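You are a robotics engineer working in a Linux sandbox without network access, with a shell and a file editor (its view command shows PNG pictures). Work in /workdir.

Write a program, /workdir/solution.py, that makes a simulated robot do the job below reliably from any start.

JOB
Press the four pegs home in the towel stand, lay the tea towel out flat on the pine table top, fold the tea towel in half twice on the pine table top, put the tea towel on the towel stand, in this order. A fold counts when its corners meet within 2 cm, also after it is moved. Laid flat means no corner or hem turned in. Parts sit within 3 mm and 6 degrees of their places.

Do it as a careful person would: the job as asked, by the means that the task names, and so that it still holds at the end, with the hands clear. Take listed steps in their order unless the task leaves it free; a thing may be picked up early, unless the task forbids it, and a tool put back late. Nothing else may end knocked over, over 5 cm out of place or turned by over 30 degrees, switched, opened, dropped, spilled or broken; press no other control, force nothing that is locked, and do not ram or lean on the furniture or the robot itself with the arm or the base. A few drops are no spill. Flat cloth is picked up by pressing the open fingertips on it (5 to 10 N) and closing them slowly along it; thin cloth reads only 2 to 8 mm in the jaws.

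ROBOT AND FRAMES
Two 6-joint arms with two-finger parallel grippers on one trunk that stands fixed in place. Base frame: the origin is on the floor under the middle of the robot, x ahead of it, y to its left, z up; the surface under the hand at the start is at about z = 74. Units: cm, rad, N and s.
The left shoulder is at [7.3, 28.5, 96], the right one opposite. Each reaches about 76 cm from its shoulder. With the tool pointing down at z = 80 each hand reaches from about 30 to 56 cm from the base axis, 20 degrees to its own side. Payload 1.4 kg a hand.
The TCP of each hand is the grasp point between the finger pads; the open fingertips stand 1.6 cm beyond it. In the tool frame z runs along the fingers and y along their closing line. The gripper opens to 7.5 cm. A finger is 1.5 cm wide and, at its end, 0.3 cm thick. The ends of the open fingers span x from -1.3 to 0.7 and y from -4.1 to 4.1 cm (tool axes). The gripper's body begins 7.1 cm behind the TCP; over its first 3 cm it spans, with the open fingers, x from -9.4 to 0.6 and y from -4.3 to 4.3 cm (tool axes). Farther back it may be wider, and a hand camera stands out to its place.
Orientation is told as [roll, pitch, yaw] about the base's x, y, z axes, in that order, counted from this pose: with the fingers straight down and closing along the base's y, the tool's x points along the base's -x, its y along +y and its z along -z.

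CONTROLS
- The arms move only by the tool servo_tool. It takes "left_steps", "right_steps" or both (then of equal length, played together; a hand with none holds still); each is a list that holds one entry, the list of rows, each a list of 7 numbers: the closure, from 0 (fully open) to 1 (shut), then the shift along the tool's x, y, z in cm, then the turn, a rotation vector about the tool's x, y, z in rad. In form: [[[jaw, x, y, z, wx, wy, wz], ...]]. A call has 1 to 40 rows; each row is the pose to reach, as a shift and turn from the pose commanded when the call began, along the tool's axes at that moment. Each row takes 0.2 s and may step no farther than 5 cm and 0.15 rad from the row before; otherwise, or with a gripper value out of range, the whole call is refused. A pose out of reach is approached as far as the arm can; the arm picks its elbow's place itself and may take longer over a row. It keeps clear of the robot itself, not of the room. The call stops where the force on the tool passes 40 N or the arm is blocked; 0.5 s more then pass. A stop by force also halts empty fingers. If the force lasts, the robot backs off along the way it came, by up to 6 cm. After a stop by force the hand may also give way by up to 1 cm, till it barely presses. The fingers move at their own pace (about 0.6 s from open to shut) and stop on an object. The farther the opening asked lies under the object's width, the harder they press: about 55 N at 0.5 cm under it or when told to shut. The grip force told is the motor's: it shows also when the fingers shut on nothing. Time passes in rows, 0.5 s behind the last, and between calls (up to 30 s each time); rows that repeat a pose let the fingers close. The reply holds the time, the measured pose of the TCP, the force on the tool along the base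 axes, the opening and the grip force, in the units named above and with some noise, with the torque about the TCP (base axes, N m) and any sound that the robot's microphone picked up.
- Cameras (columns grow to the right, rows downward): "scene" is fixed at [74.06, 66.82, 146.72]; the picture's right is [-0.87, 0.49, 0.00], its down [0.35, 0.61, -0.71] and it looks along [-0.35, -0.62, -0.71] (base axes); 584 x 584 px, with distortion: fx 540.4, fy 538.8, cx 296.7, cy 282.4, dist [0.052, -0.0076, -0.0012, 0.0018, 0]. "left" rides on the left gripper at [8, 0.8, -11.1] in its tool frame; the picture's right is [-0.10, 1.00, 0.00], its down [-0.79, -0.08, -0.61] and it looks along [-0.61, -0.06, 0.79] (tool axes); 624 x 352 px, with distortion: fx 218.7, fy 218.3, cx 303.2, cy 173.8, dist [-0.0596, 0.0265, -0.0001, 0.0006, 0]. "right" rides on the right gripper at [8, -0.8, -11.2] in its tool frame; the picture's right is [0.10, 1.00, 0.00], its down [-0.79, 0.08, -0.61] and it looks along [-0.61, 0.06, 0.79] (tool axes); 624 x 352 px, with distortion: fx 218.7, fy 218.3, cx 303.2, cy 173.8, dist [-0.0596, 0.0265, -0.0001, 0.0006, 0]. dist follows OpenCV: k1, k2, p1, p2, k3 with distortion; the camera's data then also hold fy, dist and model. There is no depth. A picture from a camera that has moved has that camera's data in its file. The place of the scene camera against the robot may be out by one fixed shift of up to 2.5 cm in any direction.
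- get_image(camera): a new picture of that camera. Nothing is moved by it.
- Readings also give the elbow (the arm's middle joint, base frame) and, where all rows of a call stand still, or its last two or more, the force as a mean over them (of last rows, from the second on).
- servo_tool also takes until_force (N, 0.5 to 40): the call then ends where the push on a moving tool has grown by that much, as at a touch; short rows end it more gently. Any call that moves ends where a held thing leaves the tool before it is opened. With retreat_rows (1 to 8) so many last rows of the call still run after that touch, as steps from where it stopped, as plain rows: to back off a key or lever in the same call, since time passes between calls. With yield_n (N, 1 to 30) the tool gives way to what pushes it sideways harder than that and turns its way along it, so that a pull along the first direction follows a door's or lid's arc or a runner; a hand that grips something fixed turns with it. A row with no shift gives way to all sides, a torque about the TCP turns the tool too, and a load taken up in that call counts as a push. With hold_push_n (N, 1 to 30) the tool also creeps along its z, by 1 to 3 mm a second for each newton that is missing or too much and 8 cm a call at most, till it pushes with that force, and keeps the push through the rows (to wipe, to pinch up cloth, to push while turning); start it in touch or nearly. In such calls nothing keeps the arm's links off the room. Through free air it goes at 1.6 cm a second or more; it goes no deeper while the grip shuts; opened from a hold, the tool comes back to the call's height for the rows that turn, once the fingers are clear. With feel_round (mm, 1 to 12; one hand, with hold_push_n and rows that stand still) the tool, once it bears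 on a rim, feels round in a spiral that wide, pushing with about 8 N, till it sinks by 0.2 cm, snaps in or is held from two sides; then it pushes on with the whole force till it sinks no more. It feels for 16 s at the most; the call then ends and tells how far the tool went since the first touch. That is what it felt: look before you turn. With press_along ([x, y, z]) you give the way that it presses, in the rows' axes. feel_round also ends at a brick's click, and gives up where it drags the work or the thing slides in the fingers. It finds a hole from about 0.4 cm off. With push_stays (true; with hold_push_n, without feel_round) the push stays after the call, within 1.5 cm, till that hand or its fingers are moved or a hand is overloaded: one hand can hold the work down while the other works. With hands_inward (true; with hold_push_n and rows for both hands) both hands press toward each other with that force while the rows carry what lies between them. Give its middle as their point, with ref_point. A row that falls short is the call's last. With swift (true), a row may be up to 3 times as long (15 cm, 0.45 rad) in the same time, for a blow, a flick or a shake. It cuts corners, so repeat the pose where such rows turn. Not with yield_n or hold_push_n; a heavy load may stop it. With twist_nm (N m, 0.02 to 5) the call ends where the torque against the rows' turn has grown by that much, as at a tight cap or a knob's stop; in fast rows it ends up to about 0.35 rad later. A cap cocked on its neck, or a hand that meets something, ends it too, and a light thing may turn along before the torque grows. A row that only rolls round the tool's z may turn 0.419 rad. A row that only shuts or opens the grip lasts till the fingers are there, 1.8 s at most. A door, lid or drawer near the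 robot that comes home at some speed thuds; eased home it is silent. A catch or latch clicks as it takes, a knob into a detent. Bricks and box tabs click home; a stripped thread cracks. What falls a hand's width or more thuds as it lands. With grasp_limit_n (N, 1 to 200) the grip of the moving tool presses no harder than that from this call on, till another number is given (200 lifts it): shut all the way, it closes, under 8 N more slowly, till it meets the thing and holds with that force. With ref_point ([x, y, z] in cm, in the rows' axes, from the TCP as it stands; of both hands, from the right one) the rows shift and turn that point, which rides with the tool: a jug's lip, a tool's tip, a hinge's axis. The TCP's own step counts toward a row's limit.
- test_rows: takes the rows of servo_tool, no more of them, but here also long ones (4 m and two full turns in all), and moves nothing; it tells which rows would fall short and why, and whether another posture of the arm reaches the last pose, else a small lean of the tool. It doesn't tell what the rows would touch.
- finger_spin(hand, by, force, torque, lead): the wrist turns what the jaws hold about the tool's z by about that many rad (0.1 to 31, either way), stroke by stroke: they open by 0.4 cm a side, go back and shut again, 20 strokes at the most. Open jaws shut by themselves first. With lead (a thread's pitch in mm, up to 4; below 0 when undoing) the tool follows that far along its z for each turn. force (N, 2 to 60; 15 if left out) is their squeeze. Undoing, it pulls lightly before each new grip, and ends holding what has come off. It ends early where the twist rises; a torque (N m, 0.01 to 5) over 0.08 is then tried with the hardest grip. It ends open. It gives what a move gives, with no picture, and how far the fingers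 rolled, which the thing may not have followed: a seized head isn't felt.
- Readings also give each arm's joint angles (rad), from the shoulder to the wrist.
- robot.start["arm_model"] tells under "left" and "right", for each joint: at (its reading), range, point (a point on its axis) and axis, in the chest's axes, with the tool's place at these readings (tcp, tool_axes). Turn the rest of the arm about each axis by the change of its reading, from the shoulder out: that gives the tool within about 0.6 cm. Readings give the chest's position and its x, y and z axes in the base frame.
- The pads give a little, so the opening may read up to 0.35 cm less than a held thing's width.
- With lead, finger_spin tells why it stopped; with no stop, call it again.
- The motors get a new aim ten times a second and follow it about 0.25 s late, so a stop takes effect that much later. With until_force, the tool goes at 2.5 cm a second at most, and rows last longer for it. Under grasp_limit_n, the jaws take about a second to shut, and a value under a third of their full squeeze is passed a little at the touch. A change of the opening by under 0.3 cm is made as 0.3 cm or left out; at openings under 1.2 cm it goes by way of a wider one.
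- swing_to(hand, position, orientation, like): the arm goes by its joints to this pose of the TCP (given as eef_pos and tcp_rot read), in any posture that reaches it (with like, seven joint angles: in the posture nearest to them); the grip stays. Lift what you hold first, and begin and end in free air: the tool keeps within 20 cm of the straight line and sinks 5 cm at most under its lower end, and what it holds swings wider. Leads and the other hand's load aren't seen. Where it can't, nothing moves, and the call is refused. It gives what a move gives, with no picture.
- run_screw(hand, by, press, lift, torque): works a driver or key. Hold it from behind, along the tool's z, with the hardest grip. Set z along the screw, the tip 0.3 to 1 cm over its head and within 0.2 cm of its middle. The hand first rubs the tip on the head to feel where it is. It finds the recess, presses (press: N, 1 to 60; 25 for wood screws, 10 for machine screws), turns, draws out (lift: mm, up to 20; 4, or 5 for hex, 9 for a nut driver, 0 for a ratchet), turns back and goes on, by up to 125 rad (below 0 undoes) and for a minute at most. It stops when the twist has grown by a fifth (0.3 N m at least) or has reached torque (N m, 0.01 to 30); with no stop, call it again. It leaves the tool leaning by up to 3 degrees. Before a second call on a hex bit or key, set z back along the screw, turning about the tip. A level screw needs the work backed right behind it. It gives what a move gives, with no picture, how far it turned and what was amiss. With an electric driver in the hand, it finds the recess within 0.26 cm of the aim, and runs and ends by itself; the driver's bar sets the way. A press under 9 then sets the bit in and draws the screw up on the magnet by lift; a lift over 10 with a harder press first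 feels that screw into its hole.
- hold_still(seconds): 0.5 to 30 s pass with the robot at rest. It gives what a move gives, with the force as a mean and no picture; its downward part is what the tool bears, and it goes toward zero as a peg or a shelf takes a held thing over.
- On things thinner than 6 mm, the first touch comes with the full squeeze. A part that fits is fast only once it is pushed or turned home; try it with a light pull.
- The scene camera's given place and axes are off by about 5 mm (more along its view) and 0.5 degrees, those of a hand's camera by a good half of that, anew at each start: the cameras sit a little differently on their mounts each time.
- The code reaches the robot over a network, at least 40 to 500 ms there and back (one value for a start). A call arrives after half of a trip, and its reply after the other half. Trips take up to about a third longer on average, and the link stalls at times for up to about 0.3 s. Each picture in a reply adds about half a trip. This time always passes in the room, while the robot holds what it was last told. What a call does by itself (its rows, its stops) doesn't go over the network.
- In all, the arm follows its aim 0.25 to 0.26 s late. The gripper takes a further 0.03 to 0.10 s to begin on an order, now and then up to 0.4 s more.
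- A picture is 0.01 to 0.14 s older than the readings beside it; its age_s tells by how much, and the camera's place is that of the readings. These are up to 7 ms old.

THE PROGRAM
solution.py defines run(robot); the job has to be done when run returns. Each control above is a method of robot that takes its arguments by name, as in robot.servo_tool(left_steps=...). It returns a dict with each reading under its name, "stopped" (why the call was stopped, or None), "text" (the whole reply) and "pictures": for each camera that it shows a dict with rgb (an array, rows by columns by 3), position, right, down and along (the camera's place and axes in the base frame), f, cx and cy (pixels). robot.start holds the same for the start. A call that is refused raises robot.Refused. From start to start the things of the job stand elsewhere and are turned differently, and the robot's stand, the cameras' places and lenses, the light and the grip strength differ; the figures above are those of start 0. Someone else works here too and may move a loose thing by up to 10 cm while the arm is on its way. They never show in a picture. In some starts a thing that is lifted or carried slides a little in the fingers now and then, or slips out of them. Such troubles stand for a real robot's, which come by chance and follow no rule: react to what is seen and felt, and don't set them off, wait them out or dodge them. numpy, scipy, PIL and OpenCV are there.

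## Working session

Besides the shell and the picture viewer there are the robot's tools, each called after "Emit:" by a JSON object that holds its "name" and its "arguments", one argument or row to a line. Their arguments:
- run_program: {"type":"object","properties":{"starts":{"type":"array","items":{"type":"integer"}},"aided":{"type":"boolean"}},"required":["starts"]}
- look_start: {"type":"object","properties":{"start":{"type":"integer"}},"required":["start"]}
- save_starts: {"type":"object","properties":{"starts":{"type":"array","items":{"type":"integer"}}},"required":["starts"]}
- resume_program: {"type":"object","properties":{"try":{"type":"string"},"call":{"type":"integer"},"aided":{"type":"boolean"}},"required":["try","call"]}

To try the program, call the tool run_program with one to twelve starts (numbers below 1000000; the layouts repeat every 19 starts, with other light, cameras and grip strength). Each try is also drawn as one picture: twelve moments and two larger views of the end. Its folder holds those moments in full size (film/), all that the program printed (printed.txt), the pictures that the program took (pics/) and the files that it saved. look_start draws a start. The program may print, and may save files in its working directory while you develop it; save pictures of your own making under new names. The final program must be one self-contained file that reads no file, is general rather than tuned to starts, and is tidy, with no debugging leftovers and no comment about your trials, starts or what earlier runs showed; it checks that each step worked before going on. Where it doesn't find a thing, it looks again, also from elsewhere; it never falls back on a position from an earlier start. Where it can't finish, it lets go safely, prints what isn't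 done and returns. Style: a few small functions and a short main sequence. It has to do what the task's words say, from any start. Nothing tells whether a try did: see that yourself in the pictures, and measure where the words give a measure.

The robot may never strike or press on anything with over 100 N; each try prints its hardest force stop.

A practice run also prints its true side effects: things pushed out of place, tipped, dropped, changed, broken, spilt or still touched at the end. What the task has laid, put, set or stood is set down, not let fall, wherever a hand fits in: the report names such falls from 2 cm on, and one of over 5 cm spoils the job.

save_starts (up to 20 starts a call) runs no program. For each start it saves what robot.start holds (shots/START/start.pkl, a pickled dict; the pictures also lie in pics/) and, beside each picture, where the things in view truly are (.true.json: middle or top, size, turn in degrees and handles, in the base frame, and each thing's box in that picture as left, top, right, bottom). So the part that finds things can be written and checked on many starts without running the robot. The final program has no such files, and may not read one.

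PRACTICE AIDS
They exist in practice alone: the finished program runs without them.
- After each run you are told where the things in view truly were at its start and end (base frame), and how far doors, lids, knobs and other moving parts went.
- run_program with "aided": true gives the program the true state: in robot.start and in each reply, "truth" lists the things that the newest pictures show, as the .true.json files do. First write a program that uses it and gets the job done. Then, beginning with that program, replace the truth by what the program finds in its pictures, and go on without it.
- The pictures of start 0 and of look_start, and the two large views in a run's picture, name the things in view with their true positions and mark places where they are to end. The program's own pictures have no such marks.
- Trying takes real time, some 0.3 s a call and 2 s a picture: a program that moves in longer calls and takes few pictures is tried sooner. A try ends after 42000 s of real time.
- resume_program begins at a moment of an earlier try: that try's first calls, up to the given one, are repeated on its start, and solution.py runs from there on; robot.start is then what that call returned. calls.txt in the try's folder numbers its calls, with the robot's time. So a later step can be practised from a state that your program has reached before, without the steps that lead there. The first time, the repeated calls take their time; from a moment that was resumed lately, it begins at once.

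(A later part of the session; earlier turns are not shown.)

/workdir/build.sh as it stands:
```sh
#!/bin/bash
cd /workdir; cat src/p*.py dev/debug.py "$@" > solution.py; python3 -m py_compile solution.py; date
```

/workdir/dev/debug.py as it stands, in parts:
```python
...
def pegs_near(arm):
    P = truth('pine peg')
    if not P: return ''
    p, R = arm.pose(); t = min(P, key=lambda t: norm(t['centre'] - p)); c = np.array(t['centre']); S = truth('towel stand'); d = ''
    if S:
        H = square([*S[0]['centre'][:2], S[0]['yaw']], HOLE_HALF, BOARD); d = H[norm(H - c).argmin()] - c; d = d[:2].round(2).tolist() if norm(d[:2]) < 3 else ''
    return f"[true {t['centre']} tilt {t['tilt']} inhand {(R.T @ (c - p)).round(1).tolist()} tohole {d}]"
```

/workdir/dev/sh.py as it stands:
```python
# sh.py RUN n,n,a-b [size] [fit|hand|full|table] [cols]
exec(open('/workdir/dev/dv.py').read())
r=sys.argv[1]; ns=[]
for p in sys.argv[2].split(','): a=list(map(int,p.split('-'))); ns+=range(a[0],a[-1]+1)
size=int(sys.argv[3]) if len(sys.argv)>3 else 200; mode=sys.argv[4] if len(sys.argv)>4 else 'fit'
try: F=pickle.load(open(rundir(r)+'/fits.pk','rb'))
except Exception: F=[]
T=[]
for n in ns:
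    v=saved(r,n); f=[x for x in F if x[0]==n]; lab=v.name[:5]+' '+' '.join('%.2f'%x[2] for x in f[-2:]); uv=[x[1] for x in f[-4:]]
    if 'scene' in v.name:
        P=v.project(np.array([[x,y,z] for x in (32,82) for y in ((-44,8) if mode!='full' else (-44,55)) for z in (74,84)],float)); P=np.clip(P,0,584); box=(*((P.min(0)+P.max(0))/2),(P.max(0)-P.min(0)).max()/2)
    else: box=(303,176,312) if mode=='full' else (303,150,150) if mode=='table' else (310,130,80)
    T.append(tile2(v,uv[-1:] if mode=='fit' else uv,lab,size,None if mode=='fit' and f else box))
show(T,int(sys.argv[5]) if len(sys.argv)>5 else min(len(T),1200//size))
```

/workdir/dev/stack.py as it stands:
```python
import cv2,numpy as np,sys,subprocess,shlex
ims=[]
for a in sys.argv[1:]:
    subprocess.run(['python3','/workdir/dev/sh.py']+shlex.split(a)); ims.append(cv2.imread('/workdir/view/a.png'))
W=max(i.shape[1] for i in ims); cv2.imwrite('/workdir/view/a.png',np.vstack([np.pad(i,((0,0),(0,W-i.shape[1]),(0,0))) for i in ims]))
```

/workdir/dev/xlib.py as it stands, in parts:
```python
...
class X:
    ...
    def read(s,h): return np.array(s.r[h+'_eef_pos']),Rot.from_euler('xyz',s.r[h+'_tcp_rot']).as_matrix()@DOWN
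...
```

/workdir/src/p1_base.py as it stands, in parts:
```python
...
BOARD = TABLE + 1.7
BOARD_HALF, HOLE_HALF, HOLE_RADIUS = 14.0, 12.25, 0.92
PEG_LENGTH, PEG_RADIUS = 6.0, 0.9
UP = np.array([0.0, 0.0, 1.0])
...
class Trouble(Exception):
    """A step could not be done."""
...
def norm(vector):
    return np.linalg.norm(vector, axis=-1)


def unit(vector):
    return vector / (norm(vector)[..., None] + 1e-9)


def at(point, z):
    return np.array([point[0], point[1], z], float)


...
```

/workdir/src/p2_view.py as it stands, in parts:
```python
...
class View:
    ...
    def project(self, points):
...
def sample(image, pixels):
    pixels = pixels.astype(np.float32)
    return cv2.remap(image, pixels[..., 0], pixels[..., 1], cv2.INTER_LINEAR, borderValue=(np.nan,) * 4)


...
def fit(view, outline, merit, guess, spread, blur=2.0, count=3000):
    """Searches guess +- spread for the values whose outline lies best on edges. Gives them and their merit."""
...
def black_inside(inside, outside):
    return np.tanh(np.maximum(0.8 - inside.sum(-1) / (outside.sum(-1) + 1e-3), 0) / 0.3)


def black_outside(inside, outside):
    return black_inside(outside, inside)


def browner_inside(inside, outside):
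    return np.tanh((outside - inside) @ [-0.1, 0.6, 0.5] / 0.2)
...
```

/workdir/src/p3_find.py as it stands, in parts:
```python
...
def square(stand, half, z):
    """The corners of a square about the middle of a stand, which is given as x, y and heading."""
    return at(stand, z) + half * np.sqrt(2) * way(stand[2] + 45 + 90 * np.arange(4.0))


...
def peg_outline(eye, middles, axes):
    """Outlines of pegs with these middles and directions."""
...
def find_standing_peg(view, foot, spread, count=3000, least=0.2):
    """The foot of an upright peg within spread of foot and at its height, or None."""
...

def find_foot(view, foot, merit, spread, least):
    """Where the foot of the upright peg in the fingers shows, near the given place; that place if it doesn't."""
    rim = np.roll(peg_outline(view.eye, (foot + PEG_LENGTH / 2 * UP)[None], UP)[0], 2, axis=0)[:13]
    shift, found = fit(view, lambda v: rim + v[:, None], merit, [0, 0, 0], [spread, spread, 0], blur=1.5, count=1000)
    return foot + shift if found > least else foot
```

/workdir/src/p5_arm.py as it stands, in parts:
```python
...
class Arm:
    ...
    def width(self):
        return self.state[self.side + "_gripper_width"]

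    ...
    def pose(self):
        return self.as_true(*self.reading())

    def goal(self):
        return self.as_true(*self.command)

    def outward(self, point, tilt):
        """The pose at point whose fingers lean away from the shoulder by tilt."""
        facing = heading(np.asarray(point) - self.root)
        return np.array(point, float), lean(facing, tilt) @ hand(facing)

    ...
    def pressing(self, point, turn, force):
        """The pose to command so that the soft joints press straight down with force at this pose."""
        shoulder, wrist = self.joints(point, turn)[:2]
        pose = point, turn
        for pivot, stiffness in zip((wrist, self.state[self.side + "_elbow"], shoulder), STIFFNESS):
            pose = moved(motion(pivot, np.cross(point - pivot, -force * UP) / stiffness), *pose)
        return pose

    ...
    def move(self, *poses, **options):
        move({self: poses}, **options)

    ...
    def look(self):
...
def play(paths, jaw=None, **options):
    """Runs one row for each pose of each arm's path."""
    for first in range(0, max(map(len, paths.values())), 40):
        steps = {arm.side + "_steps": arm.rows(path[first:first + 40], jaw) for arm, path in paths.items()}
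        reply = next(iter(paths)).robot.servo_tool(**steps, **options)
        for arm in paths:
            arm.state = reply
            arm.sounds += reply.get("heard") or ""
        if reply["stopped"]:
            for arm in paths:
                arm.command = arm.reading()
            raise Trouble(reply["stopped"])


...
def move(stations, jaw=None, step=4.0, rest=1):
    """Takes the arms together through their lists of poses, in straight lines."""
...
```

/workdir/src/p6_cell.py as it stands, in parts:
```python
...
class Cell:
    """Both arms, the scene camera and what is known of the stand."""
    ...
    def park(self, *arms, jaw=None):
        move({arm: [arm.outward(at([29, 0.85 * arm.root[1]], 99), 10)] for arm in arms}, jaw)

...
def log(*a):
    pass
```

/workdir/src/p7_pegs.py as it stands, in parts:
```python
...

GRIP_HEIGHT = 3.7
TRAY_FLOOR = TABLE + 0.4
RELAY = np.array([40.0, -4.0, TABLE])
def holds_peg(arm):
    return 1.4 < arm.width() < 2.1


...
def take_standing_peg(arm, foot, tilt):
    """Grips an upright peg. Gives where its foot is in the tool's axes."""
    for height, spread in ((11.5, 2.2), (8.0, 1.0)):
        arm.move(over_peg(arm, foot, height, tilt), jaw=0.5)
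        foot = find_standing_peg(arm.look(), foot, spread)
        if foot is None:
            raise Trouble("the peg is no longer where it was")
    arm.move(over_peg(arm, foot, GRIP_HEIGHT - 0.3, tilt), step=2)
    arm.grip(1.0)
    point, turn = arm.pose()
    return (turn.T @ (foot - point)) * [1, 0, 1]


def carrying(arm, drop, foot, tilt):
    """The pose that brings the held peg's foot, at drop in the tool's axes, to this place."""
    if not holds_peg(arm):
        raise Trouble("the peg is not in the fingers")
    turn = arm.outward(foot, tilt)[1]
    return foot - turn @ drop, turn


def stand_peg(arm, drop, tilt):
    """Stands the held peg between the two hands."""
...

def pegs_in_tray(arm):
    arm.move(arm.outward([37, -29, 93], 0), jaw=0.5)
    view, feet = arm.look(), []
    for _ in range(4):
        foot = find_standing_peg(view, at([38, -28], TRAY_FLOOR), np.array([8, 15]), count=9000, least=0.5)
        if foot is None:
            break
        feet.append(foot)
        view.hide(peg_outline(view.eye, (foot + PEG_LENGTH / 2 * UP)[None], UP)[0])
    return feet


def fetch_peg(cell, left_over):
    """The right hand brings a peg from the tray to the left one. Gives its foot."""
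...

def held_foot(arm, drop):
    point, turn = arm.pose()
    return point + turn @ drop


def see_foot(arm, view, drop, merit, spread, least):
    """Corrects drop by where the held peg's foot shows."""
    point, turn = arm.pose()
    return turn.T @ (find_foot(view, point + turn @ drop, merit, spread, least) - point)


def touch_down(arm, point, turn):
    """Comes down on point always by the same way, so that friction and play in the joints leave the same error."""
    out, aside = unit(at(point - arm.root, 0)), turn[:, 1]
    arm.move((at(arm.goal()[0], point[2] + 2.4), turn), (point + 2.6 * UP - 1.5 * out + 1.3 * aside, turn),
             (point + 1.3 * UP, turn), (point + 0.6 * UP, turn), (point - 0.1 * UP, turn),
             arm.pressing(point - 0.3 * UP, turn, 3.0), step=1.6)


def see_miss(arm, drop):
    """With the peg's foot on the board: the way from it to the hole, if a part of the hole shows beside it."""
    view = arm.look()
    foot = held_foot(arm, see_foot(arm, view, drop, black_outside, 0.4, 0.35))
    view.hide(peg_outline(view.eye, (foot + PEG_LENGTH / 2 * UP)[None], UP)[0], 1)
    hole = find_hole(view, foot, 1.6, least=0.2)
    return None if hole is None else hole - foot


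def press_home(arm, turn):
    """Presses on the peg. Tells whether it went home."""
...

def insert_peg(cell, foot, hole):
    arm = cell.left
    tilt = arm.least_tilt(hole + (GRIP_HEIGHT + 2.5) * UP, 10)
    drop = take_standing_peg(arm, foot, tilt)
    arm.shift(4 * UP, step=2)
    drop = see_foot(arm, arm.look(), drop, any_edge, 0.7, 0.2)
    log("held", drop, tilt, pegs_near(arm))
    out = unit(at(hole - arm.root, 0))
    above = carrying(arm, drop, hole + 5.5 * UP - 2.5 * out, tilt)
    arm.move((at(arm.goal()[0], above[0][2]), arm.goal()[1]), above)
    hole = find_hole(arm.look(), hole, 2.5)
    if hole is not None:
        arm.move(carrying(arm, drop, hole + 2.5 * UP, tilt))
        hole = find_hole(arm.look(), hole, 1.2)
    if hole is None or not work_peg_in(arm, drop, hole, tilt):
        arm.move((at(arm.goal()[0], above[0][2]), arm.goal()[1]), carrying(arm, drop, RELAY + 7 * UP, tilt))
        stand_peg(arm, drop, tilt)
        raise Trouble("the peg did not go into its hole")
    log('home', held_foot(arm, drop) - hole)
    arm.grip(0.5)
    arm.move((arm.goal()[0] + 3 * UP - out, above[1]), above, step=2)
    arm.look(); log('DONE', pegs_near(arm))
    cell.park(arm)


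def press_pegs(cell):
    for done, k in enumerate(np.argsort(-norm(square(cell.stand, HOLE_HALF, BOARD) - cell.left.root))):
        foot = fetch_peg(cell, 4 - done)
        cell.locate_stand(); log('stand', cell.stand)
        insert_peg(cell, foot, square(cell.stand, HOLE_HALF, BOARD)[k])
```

View /workdir/view/a.png

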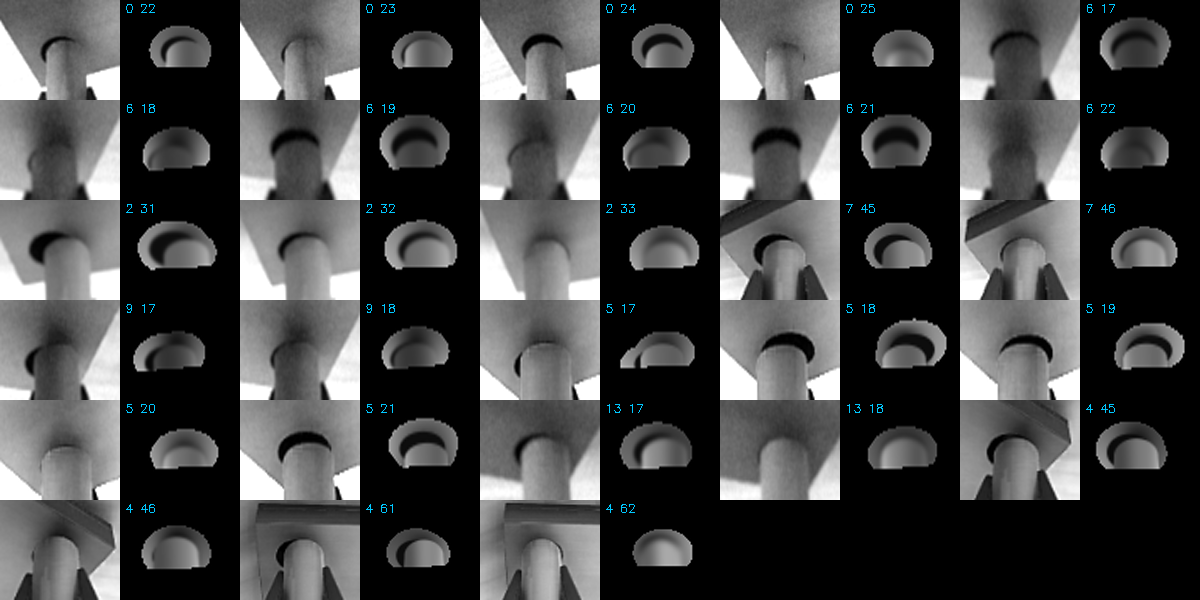

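```bash
cd /workdir && python3 - <<'EOF'
s=open('src/p3_find.py').read()
a=s.index('def find_foot')
s=s[:a]+'''def find_foot(view, foot):
    """Where the foot of the upright peg in the fingers shows, near the given place; that place if it doesn't."""
    rim = np.roll(peg_outline(view.eye, (foot + PEG_LENGTH / 2 * UP)[None], UP)[0], 2, axis=0)[:13]
    shift, merit = fit(view, lambda v: rim + v[:, None], any_edge, [0, 0, 0], [0.7, 0.7, 0], blur=1.5, count=1000)
    return foot + shift if merit > 0.2 else foot


def find_miss(view, foot, hole):
    """The way from a peg's foot on the board to the hole under it, by the black crescent beside the foot."""
    away = unit(at(foot - view.eye, 0))
    axes, patch = np.array([away, np.cross(UP, away)]), np.float32([[3, 3], [3, -3], [-3, -3], [-3, 3]])
    corners = view.project(foot + patch @ axes).astype(np.float32)
    grid = np.stack(np.meshgrid(*map(np.arange, corners.min(0).round(), corners.max(0))), -1).astype(np.float32)
    u, v = np.moveaxis(cv2.perspectiveTransform(grid, cv2.getPerspectiveTransform(corners, patch)), -1, 0).astype(float)
    guess, distance = axes @ (hole - foot), away @ (foot - view.eye)
    used = ((np.hypot(u - guess[0], v - guess[1]) < 1.45) | (np.hypot(u, v) < 1.3)) & (u < 0.7)
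    grey = sample(view.rgb.mean(2), grid)[used]
    grey, shade = grey / np.median(grey), np.exp(-(v / 0.7) ** 2)

    def drawn(edge, blur):
        return cv2.GaussianBlur(np.clip(0.5 - edge / (np.hypot(*np.gradient(edge)) + 1e-6), 0, 1), (0, 0), blur)

    def misfit(x):
        du, dv = u - x[0], v - x[1]
        peg_rim = np.hypot(np.minimum(du, 0), dv) - PEG_RADIUS * (1 + np.maximum(du, 0) / distance)
        peg = drawn(peg_rim, x[4])
        board = 1 - drawn(np.minimum(peg_rim, np.hypot(du - x[2], dv - x[3]) - HOLE_RADIUS), x[4])
        tones = [peg * k for k in (1, v, v * v, shade)] + [board * k for k in (1, u, v, v * v, shade, u * shade)]
        tones, rest = np.stack(tones, -1)[used], grey - 0.13 * (1 - board - peg)[used]
        return np.r_[tones @ np.linalg.lstsq(tones, rest, rcond=None)[0] - rest, 2 * x[:2], 2 * (x[4] - 0.8)]

    bounds = [-1, -1, -3, -3, 0.4], [1, 1, 3, 3, 1.5]
    best = min((least_squares(misfit, [0, 0, *np.clip(start, -2, 2), 0.8], bounds=bounds, loss="soft_l1", f_scale=0.1,
                              x_scale=0.1, max_nfev=25) for start in (guess, [-0.3, 0.3], [-0.3, -0.3])),
               key=lambda result: result.cost)
    chamfer = 0.17 * min(distance / (view.eye - foot)[2], 1.6)
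    log('   fit', best.x, best.cost)
    return (best.x[2:4] + [chamfer, 0]) @ axes
'''
open('src/p3_find.py','w').write(s)
s=open('src/p2_view.py').read()
s=s.replace('''def black_outside(inside, outside):
    return black_inside(outside, inside)


''','')
open('src/p2_view.py','w').write(s)

s=open('src/p7_pegs.py').read()
s=s.replace("GRIP_HEIGHT = 3.7","GRIP_HEIGHT = 4.0").replace("GRIP_HEIGHT - 0.3","GRIP_HEIGHT")
a=s.index('def pegs_in_tray'); b=s.index('def held_foot')
s=s[:a]+'''def fetch_peg(cell):
    """The right hand brings a peg from the tray to the left one. Gives its foot."""
    right = cell.right
    right.move(right.outward([42, -28, 99], -14), jaw=0.5)
    foot = find_standing_peg(right.look(), at([39, -28], TRAY_FLOOR), np.array([6, 15]), count=12000, least=0.55)
    if foot is None:
        raise Trouble("no peg is to be seen")
    drop = take_standing_peg(right, foot, 5)
    right.shift(7 * UP, step=2)
    right.move((at(RELAY, right.goal()[0][2]), right.outward(RELAY, 5)[1]))
    stand_peg(right, drop, 5)
    foot = find_standing_peg(right.look(), RELAY, 2.0)
    cell.park(right)
    if foot is None:
        raise Trouble("the peg did not stay upright")
    return foot


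'''+s[b:]
a=s.index('def see_foot'); b=s.index('def touch_down')
s=s[:a]+s[b:]
a=s.index('def see_miss'); b=s.index('def insert_peg')
s=s[:a]+'''def press_home(arm, turn, level):
    """Tries the peg with a light push and, if it sinks under level, presses until it snaps. Tells whether it is in."""
    start, arm.sounds = arm.pose()[0], ""
    for force in (13, 22, 31):
        arm.move(arm.pressing(start - 0.5 * UP, turn, force), step=2.5, rest=2)
        z = arm.pose()[0][2]
        arm.move(arm.pressing(at(start, level - 0.8), turn, 1.0), step=3)
        log("press", force, z - level, arm.pose()[0][2] - level)
        if "snap" in arm.sounds or arm.pose()[0][2] > level - 0.35:
            break
    return "snap" in arm.sounds or arm.pose()[0][2] < level - 0.35


def work_peg_in(arm, drop, hole, tilt):
    """Sets the held peg a little beyond the hole, sees the miss, and corrects it until the peg goes home."""
    point, turn = carrying(arm, drop, hole + 0.7 * unit(at(hole - arm.root, 0)), tilt)
    level, first = 0, hole
    for _ in range(8):
        touch_down(arm, point, turn)
        foot, height = held_foot(arm, drop), arm.pose()[0][2]
        miss = find_miss(arm.look(), foot, at(hole, foot[2]))
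        level, hole = max(level, height), foot + miss
        log("peck", miss, 'foot', foot - first, 'hole', hole - first, 'land', arm.pose()[0] - point, arm.width(), pegs_near(arm))
        if not holds_peg(arm) or norm((hole - first)[:2]) > 1.3:
            break
        if (height < level - 0.15 or norm(miss) < 0.17) and press_home(arm, turn, level):
            return True
        point = point + miss
    return False


'''+s[b:]
s=s.replace("    drop = see_foot(arm, arm.look(), drop, any_edge, 0.7, 0.2)\n","""    point, turn = arm.pose()
    drop = turn.T @ (find_foot(arm.look(), held_foot(arm, drop)) - point)
""")
s=s.replace("fetch_peg(cell, 4 - done)","fetch_peg(cell)").replace("for done, k in enumerate(np.argsort(-norm(square(cell.stand, HOLE_HALF, BOARD) - cell.left.root))):","for k in np.argsort(-norm(square(cell.stand, HOLE_HALF, BOARD) - cell.left.root)):")
open('src/p7_pegs.py','w').write(s)
EOF
./build.sh
```

```text
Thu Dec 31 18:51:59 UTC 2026
```

Emit:
{"name": "run_program", "arguments": {
  "starts": [1,3,5,6,15,2],
  "aided": true
}}

```text
start 1: the program ran to its end; ended at 272 s after 188 calls; force stops 0; side effects: none; picture: runs/017_start1/film.png
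truly, at the start (base frame, cm): towel stand middle [51.6, 34.0, 74.8], turned -111.0 degrees; pine peg middle [37.6, -23.8, 77.4], turned -94.0 degrees; pine peg middle [37.2, -29.0, 77.4], turned -94.0 degrees; pine peg middle [36.9, -34.2, 77.4], turned -94.0 degrees; pine peg middle [36.5, -39.4, 77.4], turned -94.0 degrees; tea towel middle [58.4, -30.1, 75.2], its own corners [[44.1, -16.2, 74.1], [46.0, -40.5, 74.1], [71.2, -42.8, 74.1], [70.9, -19.5, 74.1]], 48% lying open; pine table top top [69.5, 40.0, 74.0], turned -90.0 degrees; towel stand top [51.6, 34.0, 75.7], turned -111.0 degrees; peg tray middle [37.1, -31.6, 74.6], turned -94.0 degrees
truly, at the end (base frame, cm): towel stand middle [51.0, 33.9, 74.8], turned -111.0 degrees; pine peg middle [58.1, 18.1, 77.5], turned -47.0 degrees; pine peg middle [66.8, 41.0, 77.5], turned -6.0 degrees; pine peg middle [43.9, 49.6, 77.5], turned 29.0 degrees; pine peg middle [35.3, 26.8, 77.5], turned 4.0 degrees; tea towel middle [58.4, -30.1, 75.2], its own corners [[44.1, -16.2, 74.1], [46.0, -40.5, 74.1], [71.2, -42.8, 74.1], [70.9, -19.5, 74.1]], 48% lying open; pine table top top [69.5, 40.0, 74.0], turned -90.0 degrees; towel stand top [51.0, 33.9, 75.7], turned -111.0 degrees; peg tray middle [37.1, -31.4, 74.6], turned -94.0 degrees
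real s 308

start 3: the program ran to its end; ended at 170 s after 130 calls; force stops 0; side effects: none; picture: runs/017_start3/film.png
truly, at the start (base frame, cm): towel stand middle [51.1, 34.1, 74.8], turned -65.0 degrees; pine peg middle [35.9, -23.3, 77.4], turned -89.0 degrees; pine peg middle [36.0, -28.5, 77.4], turned -89.0 degrees; pine peg middle [36.1, -33.7, 77.4], turned -89.0 degrees; pine peg middle [36.2, -38.9, 77.4], turned -89.0 degrees; tea towel middle [58.4, -30.0, 75.2], its own corners [[44.1, -16.1, 74.1], [46.0, -40.4, 74.1], [71.2, -42.7, 74.1], [70.9, -19.5, 74.1]], 48% lying open; pine table top top [69.5, 40.0, 74.0], turned -90.0 degrees; towel stand top [51.1, 34.1, 75.7], turned -65.0 degrees; peg tray middle [36.1, -31.1, 74.6], turned -89.0 degrees
truly, at the end (base frame, cm): towel stand middle [51.0, 34.1, 74.8], turned -65.0 degrees; pine peg middle [57.0, 50.3, 77.5], turned 1.0 degrees; pine peg middle [67.2, 28.2, 77.5], turned -14.0 degrees; pine peg middle [40.3, -4.1, 77.0], turned -42.0 degrees; pine peg middle [36.2, -38.9, 77.4], turned -89.0 degrees; tea towel middle [58.4, -30.0, 75.2], its own corners [[44.1, -16.1, 74.1], [46.0, -40.4, 74.1], [71.2, -42.7, 74.1], [70.9, -19.5, 74.1]], 48% lying open; pine table top top [69.5, 40.0, 74.0], turned -90.0 degrees; towel stand top [51.0, 34.1, 75.7], turned -65.0 degrees; peg tray middle [36.1, -31.1, 74.6], turned -89.0 degrees
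<run_path>.Trouble: the peg did not go into its hole
real s 187

start 5: the program ran to its end; ended at 239 s after 180 calls; force stops 0; side effects: none; picture: runs/017_start5/film.png
truly, at the start (base frame, cm): towel stand middle [49.5, 34.2, 74.8], turned -69.0 degrees; pine peg middle [38.3, -23.5, 77.4], turned -93.0 degrees; pine peg middle [38.0, -28.7, 77.4], turned -93.0 degrees; pine peg middle [37.7, -33.9, 77.4], turned -93.0 degrees; pine peg middle [37.4, -39.1, 77.4], turned -93.0 degrees; tea towel middle [58.4, -30.1, 75.2], its own corners [[44.1, -16.2, 74.1], [46.0, -40.5, 74.1], [71.2, -42.8, 74.1], [70.9, -19.5, 74.1]], 48% lying open; pine table top top [69.5, 40.0, 74.0], turned -90.0 degrees; towel stand top [49.5, 34.2, 75.7], turned -69.0 degrees; peg tray middle [37.8, -31.3, 74.6], turned -93.0 degrees
truly, at the end (base frame, cm): towel stand middle [49.2, 34.2, 74.8], turned -69.0 degrees; pine peg middle [56.4, 50.0, 77.5], turned 0.0 degrees; pine peg middle [65.0, 27.1, 77.5], turned -24.0 degrees; pine peg middle [42.1, 18.5, 77.5], turned -13.0 degrees; pine peg middle [33.5, 41.4, 77.5], turned 29.0 degrees; tea towel middle [58.4, -30.1, 75.2], its own corners [[44.1, -16.2, 74.1], [46.0, -40.5, 74.1], [71.2, -42.8, 74.1], [70.9, -19.5, 74.1]], 48% lying open; pine table top top [69.5, 40.0, 74.0], turned -90.0 degrees; towel stand top [49.2, 34.2, 75.7], turned -69.0 degrees; peg tray middle [37.9, -31.2, 74.6], turned -93.0 degrees
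real s 262

start 6: the program ran to its end; ended at 271 s after 180 calls; force stops 0; side effects: none; picture: runs/017_start6/film.png
truly, at the start (base frame, cm): towel stand middle [50.0, 33.9, 74.8], turned -97.0 degrees; pine peg middle [35.8, -19.5, 77.4], turned -89.0 degrees; pine peg middle [35.9, -24.7, 77.4], turned -89.0 degrees; pine peg middle [36.0, -29.9, 77.4], turned -89.0 degrees; pine peg middle [36.0, -35.1, 77.4], turned -89.0 degrees; tea towel middle [58.4, -30.1, 75.2], its own corners [[44.1, -16.2, 74.1], [46.0, -40.5, 74.1], [71.2, -42.8, 74.1], [70.9, -19.5, 74.1]], 48% lying open; pine table top top [69.5, 40.0, 74.0], turned -90.0 degrees; towel stand top [50.0, 33.9, 75.7], turned -97.0 degrees; peg tray middle [35.9, -27.3, 74.6], turned -89.0 degrees
truly, at the end (base frame, cm): towel stand middle [49.9, 33.9, 74.8], turned -97.0 degrees; pine peg middle [36.3, 23.2, 77.5], turned -43.0 degrees; pine peg middle [60.6, 20.3, 77.5], turned -26.0 degrees; pine peg middle [63.5, 44.5, 77.5], turned 6.0 degrees; pine peg middle [39.2, 47.4, 77.5], turned 31.0 degrees; tea towel middle [58.4, -30.1, 75.2], its own corners [[44.1, -16.2, 74.1], [46.0, -40.5, 74.1], [71.2, -42.8, 74.1], [70.9, -19.5, 74.1]], 48% lying open; pine table top top [69.5, 40.0, 74.0], turned -90.0 degrees; towel stand top [49.9, 33.9, 75.7], turned -97.0 degrees; peg tray middle [35.9, -27.3, 74.6], turned -89.0 degrees
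real s 292

start 15: the program ran to its end; ended at 36 s after 24 calls; force stops 0; side effects: ts peg2 is still touched; picture: runs/017_start15/film.png
truly, at the start (base frame, cm): towel stand middle [51.7, 41.1, 74.8], turned -104.0 degrees; pine peg middle [36.8, -19.1, 77.4], turned -89.0 degrees; pine peg middle [36.9, -24.3, 77.4], turned -89.0 degrees; pine peg middle [36.9, -29.5, 77.4], turned -89.0 degrees; pine peg middle [37.0, -34.7, 77.4], turned -89.0 degrees; tea towel middle [58.4, -30.1, 75.2], its own corners [[44.1, -16.2, 74.1], [46.0, -40.5, 74.1], [71.2, -42.8, 74.1], [70.9, -19.5, 74.1]], 48% lying open; pine table top top [69.5, 40.0, 74.0], turned -90.0 degrees; towel stand top [51.7, 41.1, 75.7], turned -104.0 degrees; peg tray middle [36.9, -26.9, 74.6], turned -89.0 degrees
truly, at the end (base frame, cm): towel stand middle [51.7, 41.1, 74.8], turned -104.0 degrees; pine peg middle [36.9, -19.1, 77.4], turned -89.0 degrees; pine peg middle [36.9, -24.3, 77.4], turned -89.0 degrees; pine peg middle [38.4, -0.9, 85.2], turned -54.0 degrees; pine peg middle [37.0, -34.7, 77.4], turned -89.0 degrees; tea towel middle [58.4, -30.1, 75.2], its own corners [[44.1, -16.2, 74.1], [46.0, -40.5, 74.1], [71.2, -42.8, 74.1], [70.9, -19.5, 74.1]], 48% lying open; pine table top top [69.5, 40.0, 74.0], turned -90.0 degrees; towel stand top [51.7, 41.1, 75.7], turned -104.0 degrees; peg tray middle [37.0, -26.9, 74.6], turned -89.0 degrees
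<run_path>.Trouble: the peg is not in the fingers
real s 39

start 2: the program ran to its end; ended at 158 s after 106 calls; force stops 0; side effects: none; picture: runs/017_start2/film.png
truly, at the start (base frame, cm): towel stand middle [49.7, 41.4, 74.8], turned -82.0 degrees; pine peg middle [37.3, -19.6, 77.4], turned -95.0 degrees; pine peg middle [36.9, -24.8, 77.4], turned -95.0 degrees; pine peg middle [36.5, -30.0, 77.4], turned -95.0 degrees; pine peg middle [36.0, -35.2, 77.4], turned -95.0 degrees; tea towel middle [58.4, -30.1, 75.2], its own corners [[44.1, -16.2, 74.1], [46.0, -40.5, 74.1], [71.2, -42.8, 74.1], [70.9, -19.5, 74.1]], 48% lying open; pine table top top [69.5, 40.0, 74.0], turned -90.0 degrees; towel stand top [49.7, 41.4, 75.7], turned -82.0 degrees; peg tray middle [36.7, -27.4, 74.6], turned -95.0 degrees
truly, at the end (base frame, cm): towel stand middle [49.2, 41.1, 74.8], turned -82.0 degrees; pine peg middle [37.3, -19.6, 77.4], turned -94.0 degrees; pine peg middle [38.3, -21.5, 75.3], turned -25.0 degrees; pine peg middle [59.6, 54.9, 77.5], turned 4.0 degrees; pine peg middle [63.0, 30.7, 77.5], turned 5.0 degrees; tea towel middle [58.4, -30.1, 75.2], its own corners [[44.1, -16.2, 74.1], [46.0, -40.5, 74.1], [71.2, -42.8, 74.1], [70.9, -19.5, 74.1]], 48% lying open; pine table top top [69.5, 40.0, 74.0], turned -90.0 degrees; towel stand top [49.2, 41.1, 75.7], turned -82.0 degrees; peg tray middle [36.7, -27.3, 74.6], turned -94.0 degrees
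<run_path>.Trouble: the peg is not in the fingers
real s 175
```

```bash
cd /workdir && for s in 1 5 6; do echo == $s; grep -E 'calib|peck|press' runs/017_start$s/log.txt | sed -E 's/ foot \[[^]]*\]//; s/inhand/ih/; s/, 0.0\]/]/; s/servo_tool//' | cut -c1-190; done
```

```text
== 1
  24.7 c14 p6 calibration [52.26, 34.69, -20.54] [[-0.4, -0.29, 0.04], [-0.91, 4.4, 2.65], [2.17, -0.2, -0.17]] [2.27, 0.28, -0.79] 7.74 [4, 4, 4, 3, 3] [51.6, 34.0, 74.8]
  69.9 c46 p18 peck [-0.67, -0.53] hole [-0.05, -0.06, 0.12] land [-0.09, 0.33, 0.12] 1.64 [true [68.0, 41.6, 78.7] tilt 1 ih [1.4, -0.0, 0.4] tohole [-0.57, -0.55]]
  73.6 c48 p19 peck [0.32, 0.11] hole [0.1, 0.04, -0.3] land [-0.23, 0.31, -0.3] 1.64 [true [67.4, 41.1, 78.3] tilt 1 ih [1.2, -0.0, 0.6] tohole [0.03, -0.05]]
  77.9 c50 p19 press 13 -1.71 -1.07
 125.8 c86 p32 peck [-0.46, -0.18] hole [0.16, -0.07, -0.1] land [-0.05, 0.26, -0.1] 1.64 [true [58.9, 18.4, 78.7] tilt 0 ih [1.1, 0.3, 1.0] tohole [-0.55, -0.33]]
 129.3 c88 p33 peck [-0.01, -0.04] hole [0.03, -0.15, -0.23] land [-0.17, 0.2, -0.23] 1.64 [true [58.3, 18.2, 78.6] tilt 0 ih [1.1, 0.3, 1.0] tohole [0.05, -0.13]]
 133.2 c90 p33 press 13 -1.56 -1.1
 182.5 c126 p46 peck [-0.4, -0.7] hole [0.03, -0.18, 0.14] land [-0.18, 0.18, 0.14] 1.68 [true [44.6, 50.5, 78.7] tilt 1 ih [0.7, -0.2, 1.2] tohole [-0.45, -0.77]]
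 186.1 c128 p47 peck [-0.11, -0.05] hole [-0.12, -0.29, -0.19] land [-0.21, 0.12, -0.19] 1.68 [true [44.1, 49.7, 78.3] tilt 1 ih [0.8, -0.2, 1.2] tohole [0.05, 0.03]]
 189.6 c130 p47 press 13 -1.08 -0.76
 192.9 c132 p47 press 22 -1.64 -0.98
 240.9 c168 p60 peck [-0.35, -0.07] hole [0.06, -0.14, -0.21] land [-0.28, 0.01, -0.21] 1.64 [true [35.6, 26.8, 78.7] tilt 0 ih [0.4, -0.0, 0.9] tohole [-0.33, -0.05]]
 244.4 c170 p61 peck [-0.18, 0.12] hole [0.09, -0.09, -0.19] land [-0.05, -0.07, -0.19] 1.64 [true [35.5, 26.6, 78.7] tilt 0 ih [0.4, -0.0, 0.9] tohole [-0.23, 0.15]]
 247.7 c172 p62 peck [0.01, -0.25] hole [0.0, -0.13, -0.19] land [-0.15, 0.15, -0.19] 1.64 [true [35.2, 27.1, 78.7] tilt 0 ih [0.4, 0.1, 0.9] tohole [0.07, -0.35]]
 250.8 c174 p63 peck [0.27, 0.18] hole [0.01, -0.14, -0.2] land [-0.4, -0.05, -0.2] 1.64 [true [35.0, 26.6, 78.7] tilt 0 ih [0.4, 0.1, 0.9] tohole [0.27, 0.15]]
 254.1 c176 p64 peck [-0.24, -0.16] hole [0.02, -0.16, -0.21] land [-0.18, 0.09, -0.21] 1.64 [true [35.5, 26.9, 78.7] tilt 1 ih [0.4, 0.0, 0.9] tohole [-0.23, -0.15]]
 257.5 c178 p65 peck [0.17, 0.1] hole [0.1, -0.09, -0.32] land [-0.24, 0.05, -0.32] 1.64 [true [35.2, 26.7, 78.6] tilt 0 ih [0.4, 0.0, 0.9] tohole [0.07, 0.05]]
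 260.8 c180 p66 peck [0.21, 0.05] hole [0.2, 0.01, -0.4] land [-0.33, 0.11, -0.39] 1.64 [true [35.3, 26.7, 78.5] tilt 0 ih [0.3, -0.1, 0.9] tohole [-0.03, 0.05]]
 264.1 c182 p66 press 13 -0.9 -0.68
 267.1 c184 p66 press 22 -1.47 -1.02
== 5
  23.1 c14 p6 calibration [49.99, 34.29, 20.82] [[-0.32, -0.04, 0.1], [-0.36, 4.36, -2.23], [0.61, 2.94, 1.42]] [0.2, -1.07, -0.56] 5.59 [4, 3, 2, 4, 3] [49.5, 34.2, 74.8]
  63.3 c46 p18 peck [-0.28, -0.12] hole [0.4, -0.06, -0.34] land [-0.03, 0.1, -0.34] 1.66 [true [65.5, 27.3, 78.7] tilt 0 ih [0.8, 0.1, 0.2] tohole [-0.17, -0.15]]
  66.6 c48 p19 peck [0.25, 0.04] hole [0.31, -0.02, -0.43] land [-0.31, 0.1, -0.43] 1.66 [true [65.1, 27.1, 78.7] tilt 1 ih [0.6, 0.0, 0.2] tohole [0.23, 0.05]]
  69.8 c50 p20 peck [0.17, 0.03] hole [0.53, -0.01, -0.7] land [-0.26, 0.1, -0.7] 1.68 [true [65.3, 27.1, 78.4] tilt 1 ih [0.7, -0.0, 0.2] tohole [0.03, 0.05]]
  73.6 c52 p20 press 13 -1.65 -1.17
 118.9 c88 p33 peck [-0.05, -0.46] hole [0.34, -0.13, -0.35] land [-0.25, 0.08, -0.35] 1.64 [true [56.7, 50.4, 78.7] tilt 0 ih [0.9, -0.1, 0.4] tohole [-0.15, -0.37]]
 122.1 c90 p34 peck [0.1, 0.0] hole [0.37, -0.15, -0.65] land [-0.3, 0.06, -0.65] 1.64 [true [56.6, 49.9, 78.4] tilt 0 ih [0.9, -0.1, 0.5] tohole [-0.05, 0.13]]
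 125.7 c92 p34 press 13 -1.2 -0.76
 129.4 c94 p34 press 22 -2.02 -1.19
 173.5 c130 p47 peck [-0.26, -0.03] hole [0.19, -0.11, -0.41] land [-0.2, 0.12, -0.41] 1.66 [true [42.6, 18.4, 78.7] tilt 1 ih [0.5, 0.1, 0.9] tohole [-0.25, -0.03]]
 176.7 c132 p48 peck [0.07, -0.0] hole [0.23, -0.05, -0.52] land [-0.21, 0.19, -0.52] 1.66 [true [42.3, 18.4, 78.6] tilt 0 ih [0.5, 0.1, 0.9] tohole [0.05, -0.03]]
 179.9 c134 p48 press 13 -0.92 -0.71
 183.0 c136 p48 press 22 -1.61 -1.19
 227.4 c172 p61 peck [0.0, 0.12] hole [0.23, 0.17, -0.67] land [-0.39, -0.19, -0.67] 1.66 [true [33.5, 41.4, 78.5] tilt 0 ih [0.6, -0.2, 0.7] tohole [-0.13, -0.15]]
 230.4 c174 p61 press 13 -0.71 -0.52
 233.1 c176 p61 press 22 -1.21 -0.95
== 6
  24.6 c14 p6 calibration [50.22, 34.08, -6.72] [[0.11, 0.09, 0.41], [0.13, 2.29, 0.27], [1.17, 2.53, 0.6]] [0.96, 0.89, 0.21] 9.09 [4, 3, 4, 3, 3] [50.0, 33.9, 74.8]
  71.7 c46 p18 peck [0.15, 0.15] hole [0.5, 0.23, -0.57] land [-0.29, -0.08, -0.57] 1.68 [true [63.6, 44.7, 78.3] tilt 1 ih [0.1, 0.1, 0.8] tohole [0.05, -0.13]]
  75.3 c48 p19 peck [-0.32, -0.33] hole [0.33, 0.1, -0.14] land [-0.15, 0.1, -0.13] 1.68 [true [63.9, 45.0, 78.7] tilt 0 ih [0.1, 0.0, 0.8] tohole [-0.25, -0.43]]
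  79.0 c50 p20 peck [0.07, 0.12] hole [0.35, 0.21, -0.63] land [-0.2, 0.1, -0.63] 1.68 [true [63.5, 44.6, 78.2] tilt 0 ih [0.2, -0.0, 0.8] tohole [0.15, -0.03]]
  83.3 c52 p20 press 13 -1.63 -1.14
 135.0 c88 p33 peck [-0.39, -0.07] hole [0.19, -0.04, -0.09] land [-0.09, 0.14, -0.09] 1.63 [true [61.1, 20.5, 78.7] tilt 0 ih [0.4, 0.2, 1.1] tohole [-0.43, -0.25]]
 138.6 c90 p34 peck [-0.0, -0.03] hole [0.1, -0.05, -0.51] land [-0.17, 0.18, -0.51] 1.63 [true [60.7, 20.4, 78.3] tilt 0 ih [0.3, 0.2, 1.1] tohole [-0.03, -0.15]]
 142.8 c92 p34 press 13 -1.58 -1.15
 195.3 c128 p47 peck [-0.17, -0.22] hole [0.19, 0.1, -0.19] land [-0.23, 0.0, -0.18] 1.67 [true [39.4, 47.7, 78.7] tilt 1 ih [-0.2, -0.1, 1.0] tohole [-0.17, -0.15]]
 198.9 c130 p48 peck [-0.16, 0.03] hole [-0.01, 0.05, -0.34] land [-0.25, -0.06, -0.34] 1.67 [true [39.3, 47.4, 78.6] tilt 1 ih [-0.3, -0.1, 0.9] tohole [-0.07, 0.15]]
 202.6 c132 p48 press 13 -1.07 -0.9
 205.9 c134 p48 press 22 -1.5 -1.18
 254.9 c170 p61 peck [-0.44, 0.12] hole [0.1, 0.03, -0.2] land [-0.12, 0.06, -0.19] 1.67 [true [36.8, 23.0, 78.7] tilt 0 ih [-0.3, 0.0, 1.0] tohole [-0.55, 0.23]]
 258.6 c172 p62 peck [0.06, -0.02] hole [0.14, -0.04, -0.41] land [-0.15, -0.01, -0.41] 1.67 [true [36.4, 23.2, 78.5] tilt 1 ih [-0.3, 0.2, 1.0] tohole [-0.15, 0.03]]
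 262.1 c174 p62 press 13 -0.87 -0.73
 265.1 c176 p62 press 22 -1.41 -1.17
```

```bash
cd /workdir && echo == 3; grep -E 'calib|peck|press|held|fit' runs/017_start3/log.txt | sed -E 's/ foot \[[^]]*\]//; s/inhand/ih/; s/, 0.0\]/]/' | cut -c1-190 | tail -22; echo == 15; grep -vE '^  |Trace' runs/017_start15/log.txt| cut -c1-200;  grep -E 'calib|!!' runs/017_start15/log.txt| cut -c1-200; echo == 2; grep -E 'calib|carried|held|!!|DONE' runs/017_start2/log.txt | cut -c1-200; tail -12 runs/017_start2/calls.txt | cut -c1-100; grep -A3 'in fetch_peg\|in insert_peg' runs/017_start2/log.txt | head -4
```

```text
== 3
  22.1 c14 p6 calibration [50.78, 34.26, 25.13] [[0.04, 0.07], [0.36, -1.26, -4.98], [0.8, 1.97, -5.51]] [-0.9, 0.63, -1.03] 6.5 [4, 3, 3, 4, 3] [51.1, 34.1, 74.8]
  53.7 c40 p15 held [2.42, -0.07, 3.01] 36 [true [37.3, -2.8, 80.3] tilt 1 ih [0.5, 0.1, 0.8] tohole ]
  61.2 c46 p18    fit [0.04, -0.11, -0.64, -0.11, 0.69] 2.65
  61.2 c46 p18 peck [-0.39, -0.07] hole [0.14, 0.02, -0.11] land [-0.15, 0.12, -0.11] 1.63 [true [67.7, 28.3, 78.7] tilt 0 ih [0.5, 0.1, 0.6] tohole [-0.32, -0.13]]
  64.3 c48 p19    fit [0.47, -0.09, -0.02, -0.06, 1.5] 1.26
  64.3 c48 p19 peck [0.24, -0.08] hole [0.37, -0.08, -0.42] land [-0.14, 0.11, -0.42] 1.63 [true [67.3, 28.2, 78.4] tilt 0 ih [0.5, 0.1, 0.5] tohole [0.08, -0.03]]
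  68.0 c50 p19 press 13 -1.46 -1.16
 103.8 c80 p29 held [1.65, -0.09, 3.55] 22 [true [37.2, -2.7, 80.5] tilt 1 ih [0.4, 0.1, 0.8] tohole ]
 111.9 c86 p32    fit [0.04, -0.08, -0.62, -0.15, 0.77] 4.25
 111.9 c86 p32 peck [-0.38, -0.28] hole [0.11, 0.05, -0.11] land [-0.14, 0.08, -0.11] 1.63 [true [57.4, 50.5, 78.7] tilt 0 ih [0.5, -0.0, 0.7] tohole [-0.47, -0.12]]
 115.3 c88 p33    fit [0.08, -0.07, -0.14, 0.14, 0.79] 2.11
 115.3 c88 p33 peck [-0.01, 0.14] hole [0.12, 0.19, -0.13] land [-0.12, 0.07, -0.13] 1.63 [true [57.0, 50.2, 78.6] tilt 0 ih [0.6, -0.0, 0.7] tohole [-0.07, 0.18]]
 118.7 c90 p33 press 13 -1.1 -0.89
 122.4 c92 p33 press 22 -1.61 -1.18
 158.6 c122 p43 held [0.93, -0.1, 4.1] 10 [true [37.0, -2.9, 80.1] tilt 1 ih [0.3, 0.1, 1.2] tohole ]
    press_pegs(cell)
  File "solution.py", line 653, in press_pegs
== 15
<run_path>.Trouble: the peg is not in the fingers

  22.5 c14 p6 calibration [52.09, 41.26, -13.6] [[0.01, 0.05, 0.41], [-0.35, -4.19, -0.47], [-0.29, -3.72, 4.24]] [0.35, 0.24, -0.64] 5.63 [4, 4, 4, 3, 3] [51.7, 41.1, 74.8]
== 2
  24.5 c14 p6 calibration [50.01, 41.84, 8.0] [[0.16, -0.01, -0.01], [-1.99, -1.44, 0.56], [2.05, -1.16, -5.66]] [0.72, -0.24, -0.2] 8.04 [4, 4, 4, 4, 3] [49.7, 41.4, 74.8]
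  40.9 c26 p10 carried 1.62 [true [36.2, -2.7, 79.7] tilt 6 inhand [-1.1, 0.1, 1.1] tohole ]
  59.2 c40 p15 held [1.76, -0.24, 3.59] 36 [true [36.9, -2.8, 80.4] tilt 1 inhand [1.1, -0.0, 0.4] tohole ]
  74.8 c49 p19   !! servo_tool snap None
  80.1 c53 p20 DONE [true [59.7, 55.0, 77.5] tilt 2 inhand [2.4, -0.5, 7.1] tohole [0.03, -0.06]]
  98.9 c66 p24 carried 1.68 [true [36.1, -3.0, 80.0] tilt 6 inhand [-0.5, 0.1, 0.7] tohole ]
 117.6 c80 p29 held [1.48, -0.14, 3.69] 28 [true [36.5, -3.3, 80.4] tilt 2 inhand [1.1, 0.1, 0.5] tohole ]
 135.6 c91 p33   !! servo_tool snap None
 141.3 c95 p34 DONE [true [63.0, 30.7, 77.5] tilt 1 inhand [1.3, -0.5, 7.5] tohole [0.04, -0.03]]
95 141.5 s get_image
96 144.4 s servo_tool
97 146.1 s servo_tool
98 146.3 s get_image
99 148.4 s servo_tool
100 148.7 s get_image
101 150.1 s servo_tool
102 150.4 s get_image
103 152.2 s servo_tool
104 153.8 s servo_tool
105 155.6 s servo_tool
106 157.7 s servo_tool
  File "solution.py", line 571, in fetch_peg
    stand_peg(right, drop, 5)
    ~~~~~~~~~^^^^^^^^^^^^^^^^
  File "solution.py", line 554, in stand_peg
```

```bash
cd /workdir && grep -E 'stand' runs/017_start3/log.txt | head -4; python3 dev/stack.py "017_start3 44,45,7 330 full"
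```

```text
  44.5 c32 p12 stand [50.78, 34.34, 25.21]
  94.1 c72 p26 stand [50.76, 34.32, 25.17]
 149.6 c114 p40 stand [50.76, 34.33, 25.12]
    insert_peg(cell, foot, square(cell.stand, HOLE_HALF, BOARD)[k])
```

View /workdir/view/a.png

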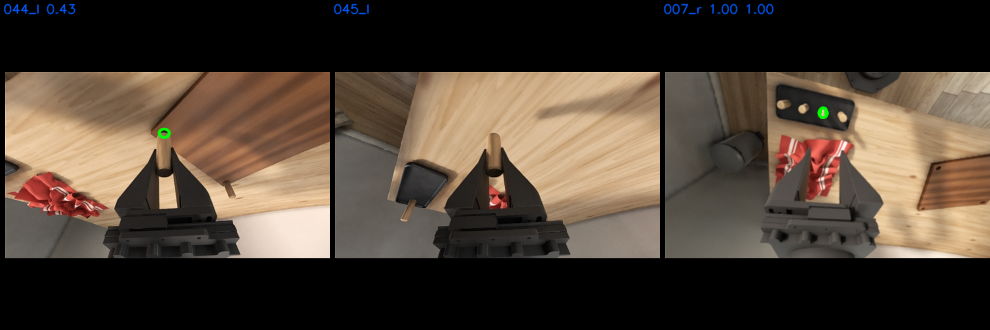

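```bash
cd /workdir && python3 - <<'EOF'
s=open('src/p7_pegs.py').read()
a=s.index('def fetch_peg'); b=s.index('    drop = take_standing_peg(right')
s=s[:a]+'''def peg_in_tray(arm):
    for place in ([41, -24], [41, -35], [45, -29], [42, -15]):
        arm.move(arm.outward(at(place, 92), -4), jaw=0.5)
        foot = find_standing_peg(arm.look(), at(place, TRAY_FLOOR), np.array([7.5, 10]), count=12000, least=0.62)
        if foot is not None:
            return foot
    raise Trouble("no peg is to be seen")


def fetch_peg(cell):
    """The right hand brings a peg from the tray to the left one. Gives its foot."""
    right = cell.right
    foot = peg_in_tray(right)
'''+s[b:]
s=s.replace('''    point, turn = carrying(arm, drop, hole + 0.7 * unit(at(hole - arm.root, 0)), tilt)
    level, first = 0, hole
    for _ in range(8):''','''    point, turn = carrying(arm, drop, hole + 0.9 * unit(at(hole - arm.root, 0)), tilt)
    level, first, aims = 0, hole, []
    for _ in range(10):''')
s=s.replace("norm(miss) < 0.17","norm(miss) < 0.22").replace("        point = point + miss\n","        aims.append(point + miss)\n        point = np.mean(aims[-3:], axis=0)\n")
s=s.replace("hole + 5.5 * UP - 2.5 * out, tilt)","hole + 5.5 * UP - (tilt - 10) / 12 * out, tilt)")
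open('src/p7_pegs.py','w').write(s)
EOF
cat > dev/e2.py <<'EOF'
def experiment(robot):
    cell = Cell(robot); R = cell.right
    R.move(R.outward([41, -28, 92], -4)); a = R.state
    R.move(R.outward([42, -28, 99], -14)); b = R.state
    print(a['text']); print([k for k in b if k not in a]); print(b['text'])
    R.move(R.outward([72, -28, 99], 10)); print(R.state['text'][:500])
EOF
./build.sh dev/e2.py
```

```text
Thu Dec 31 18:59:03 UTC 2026
```

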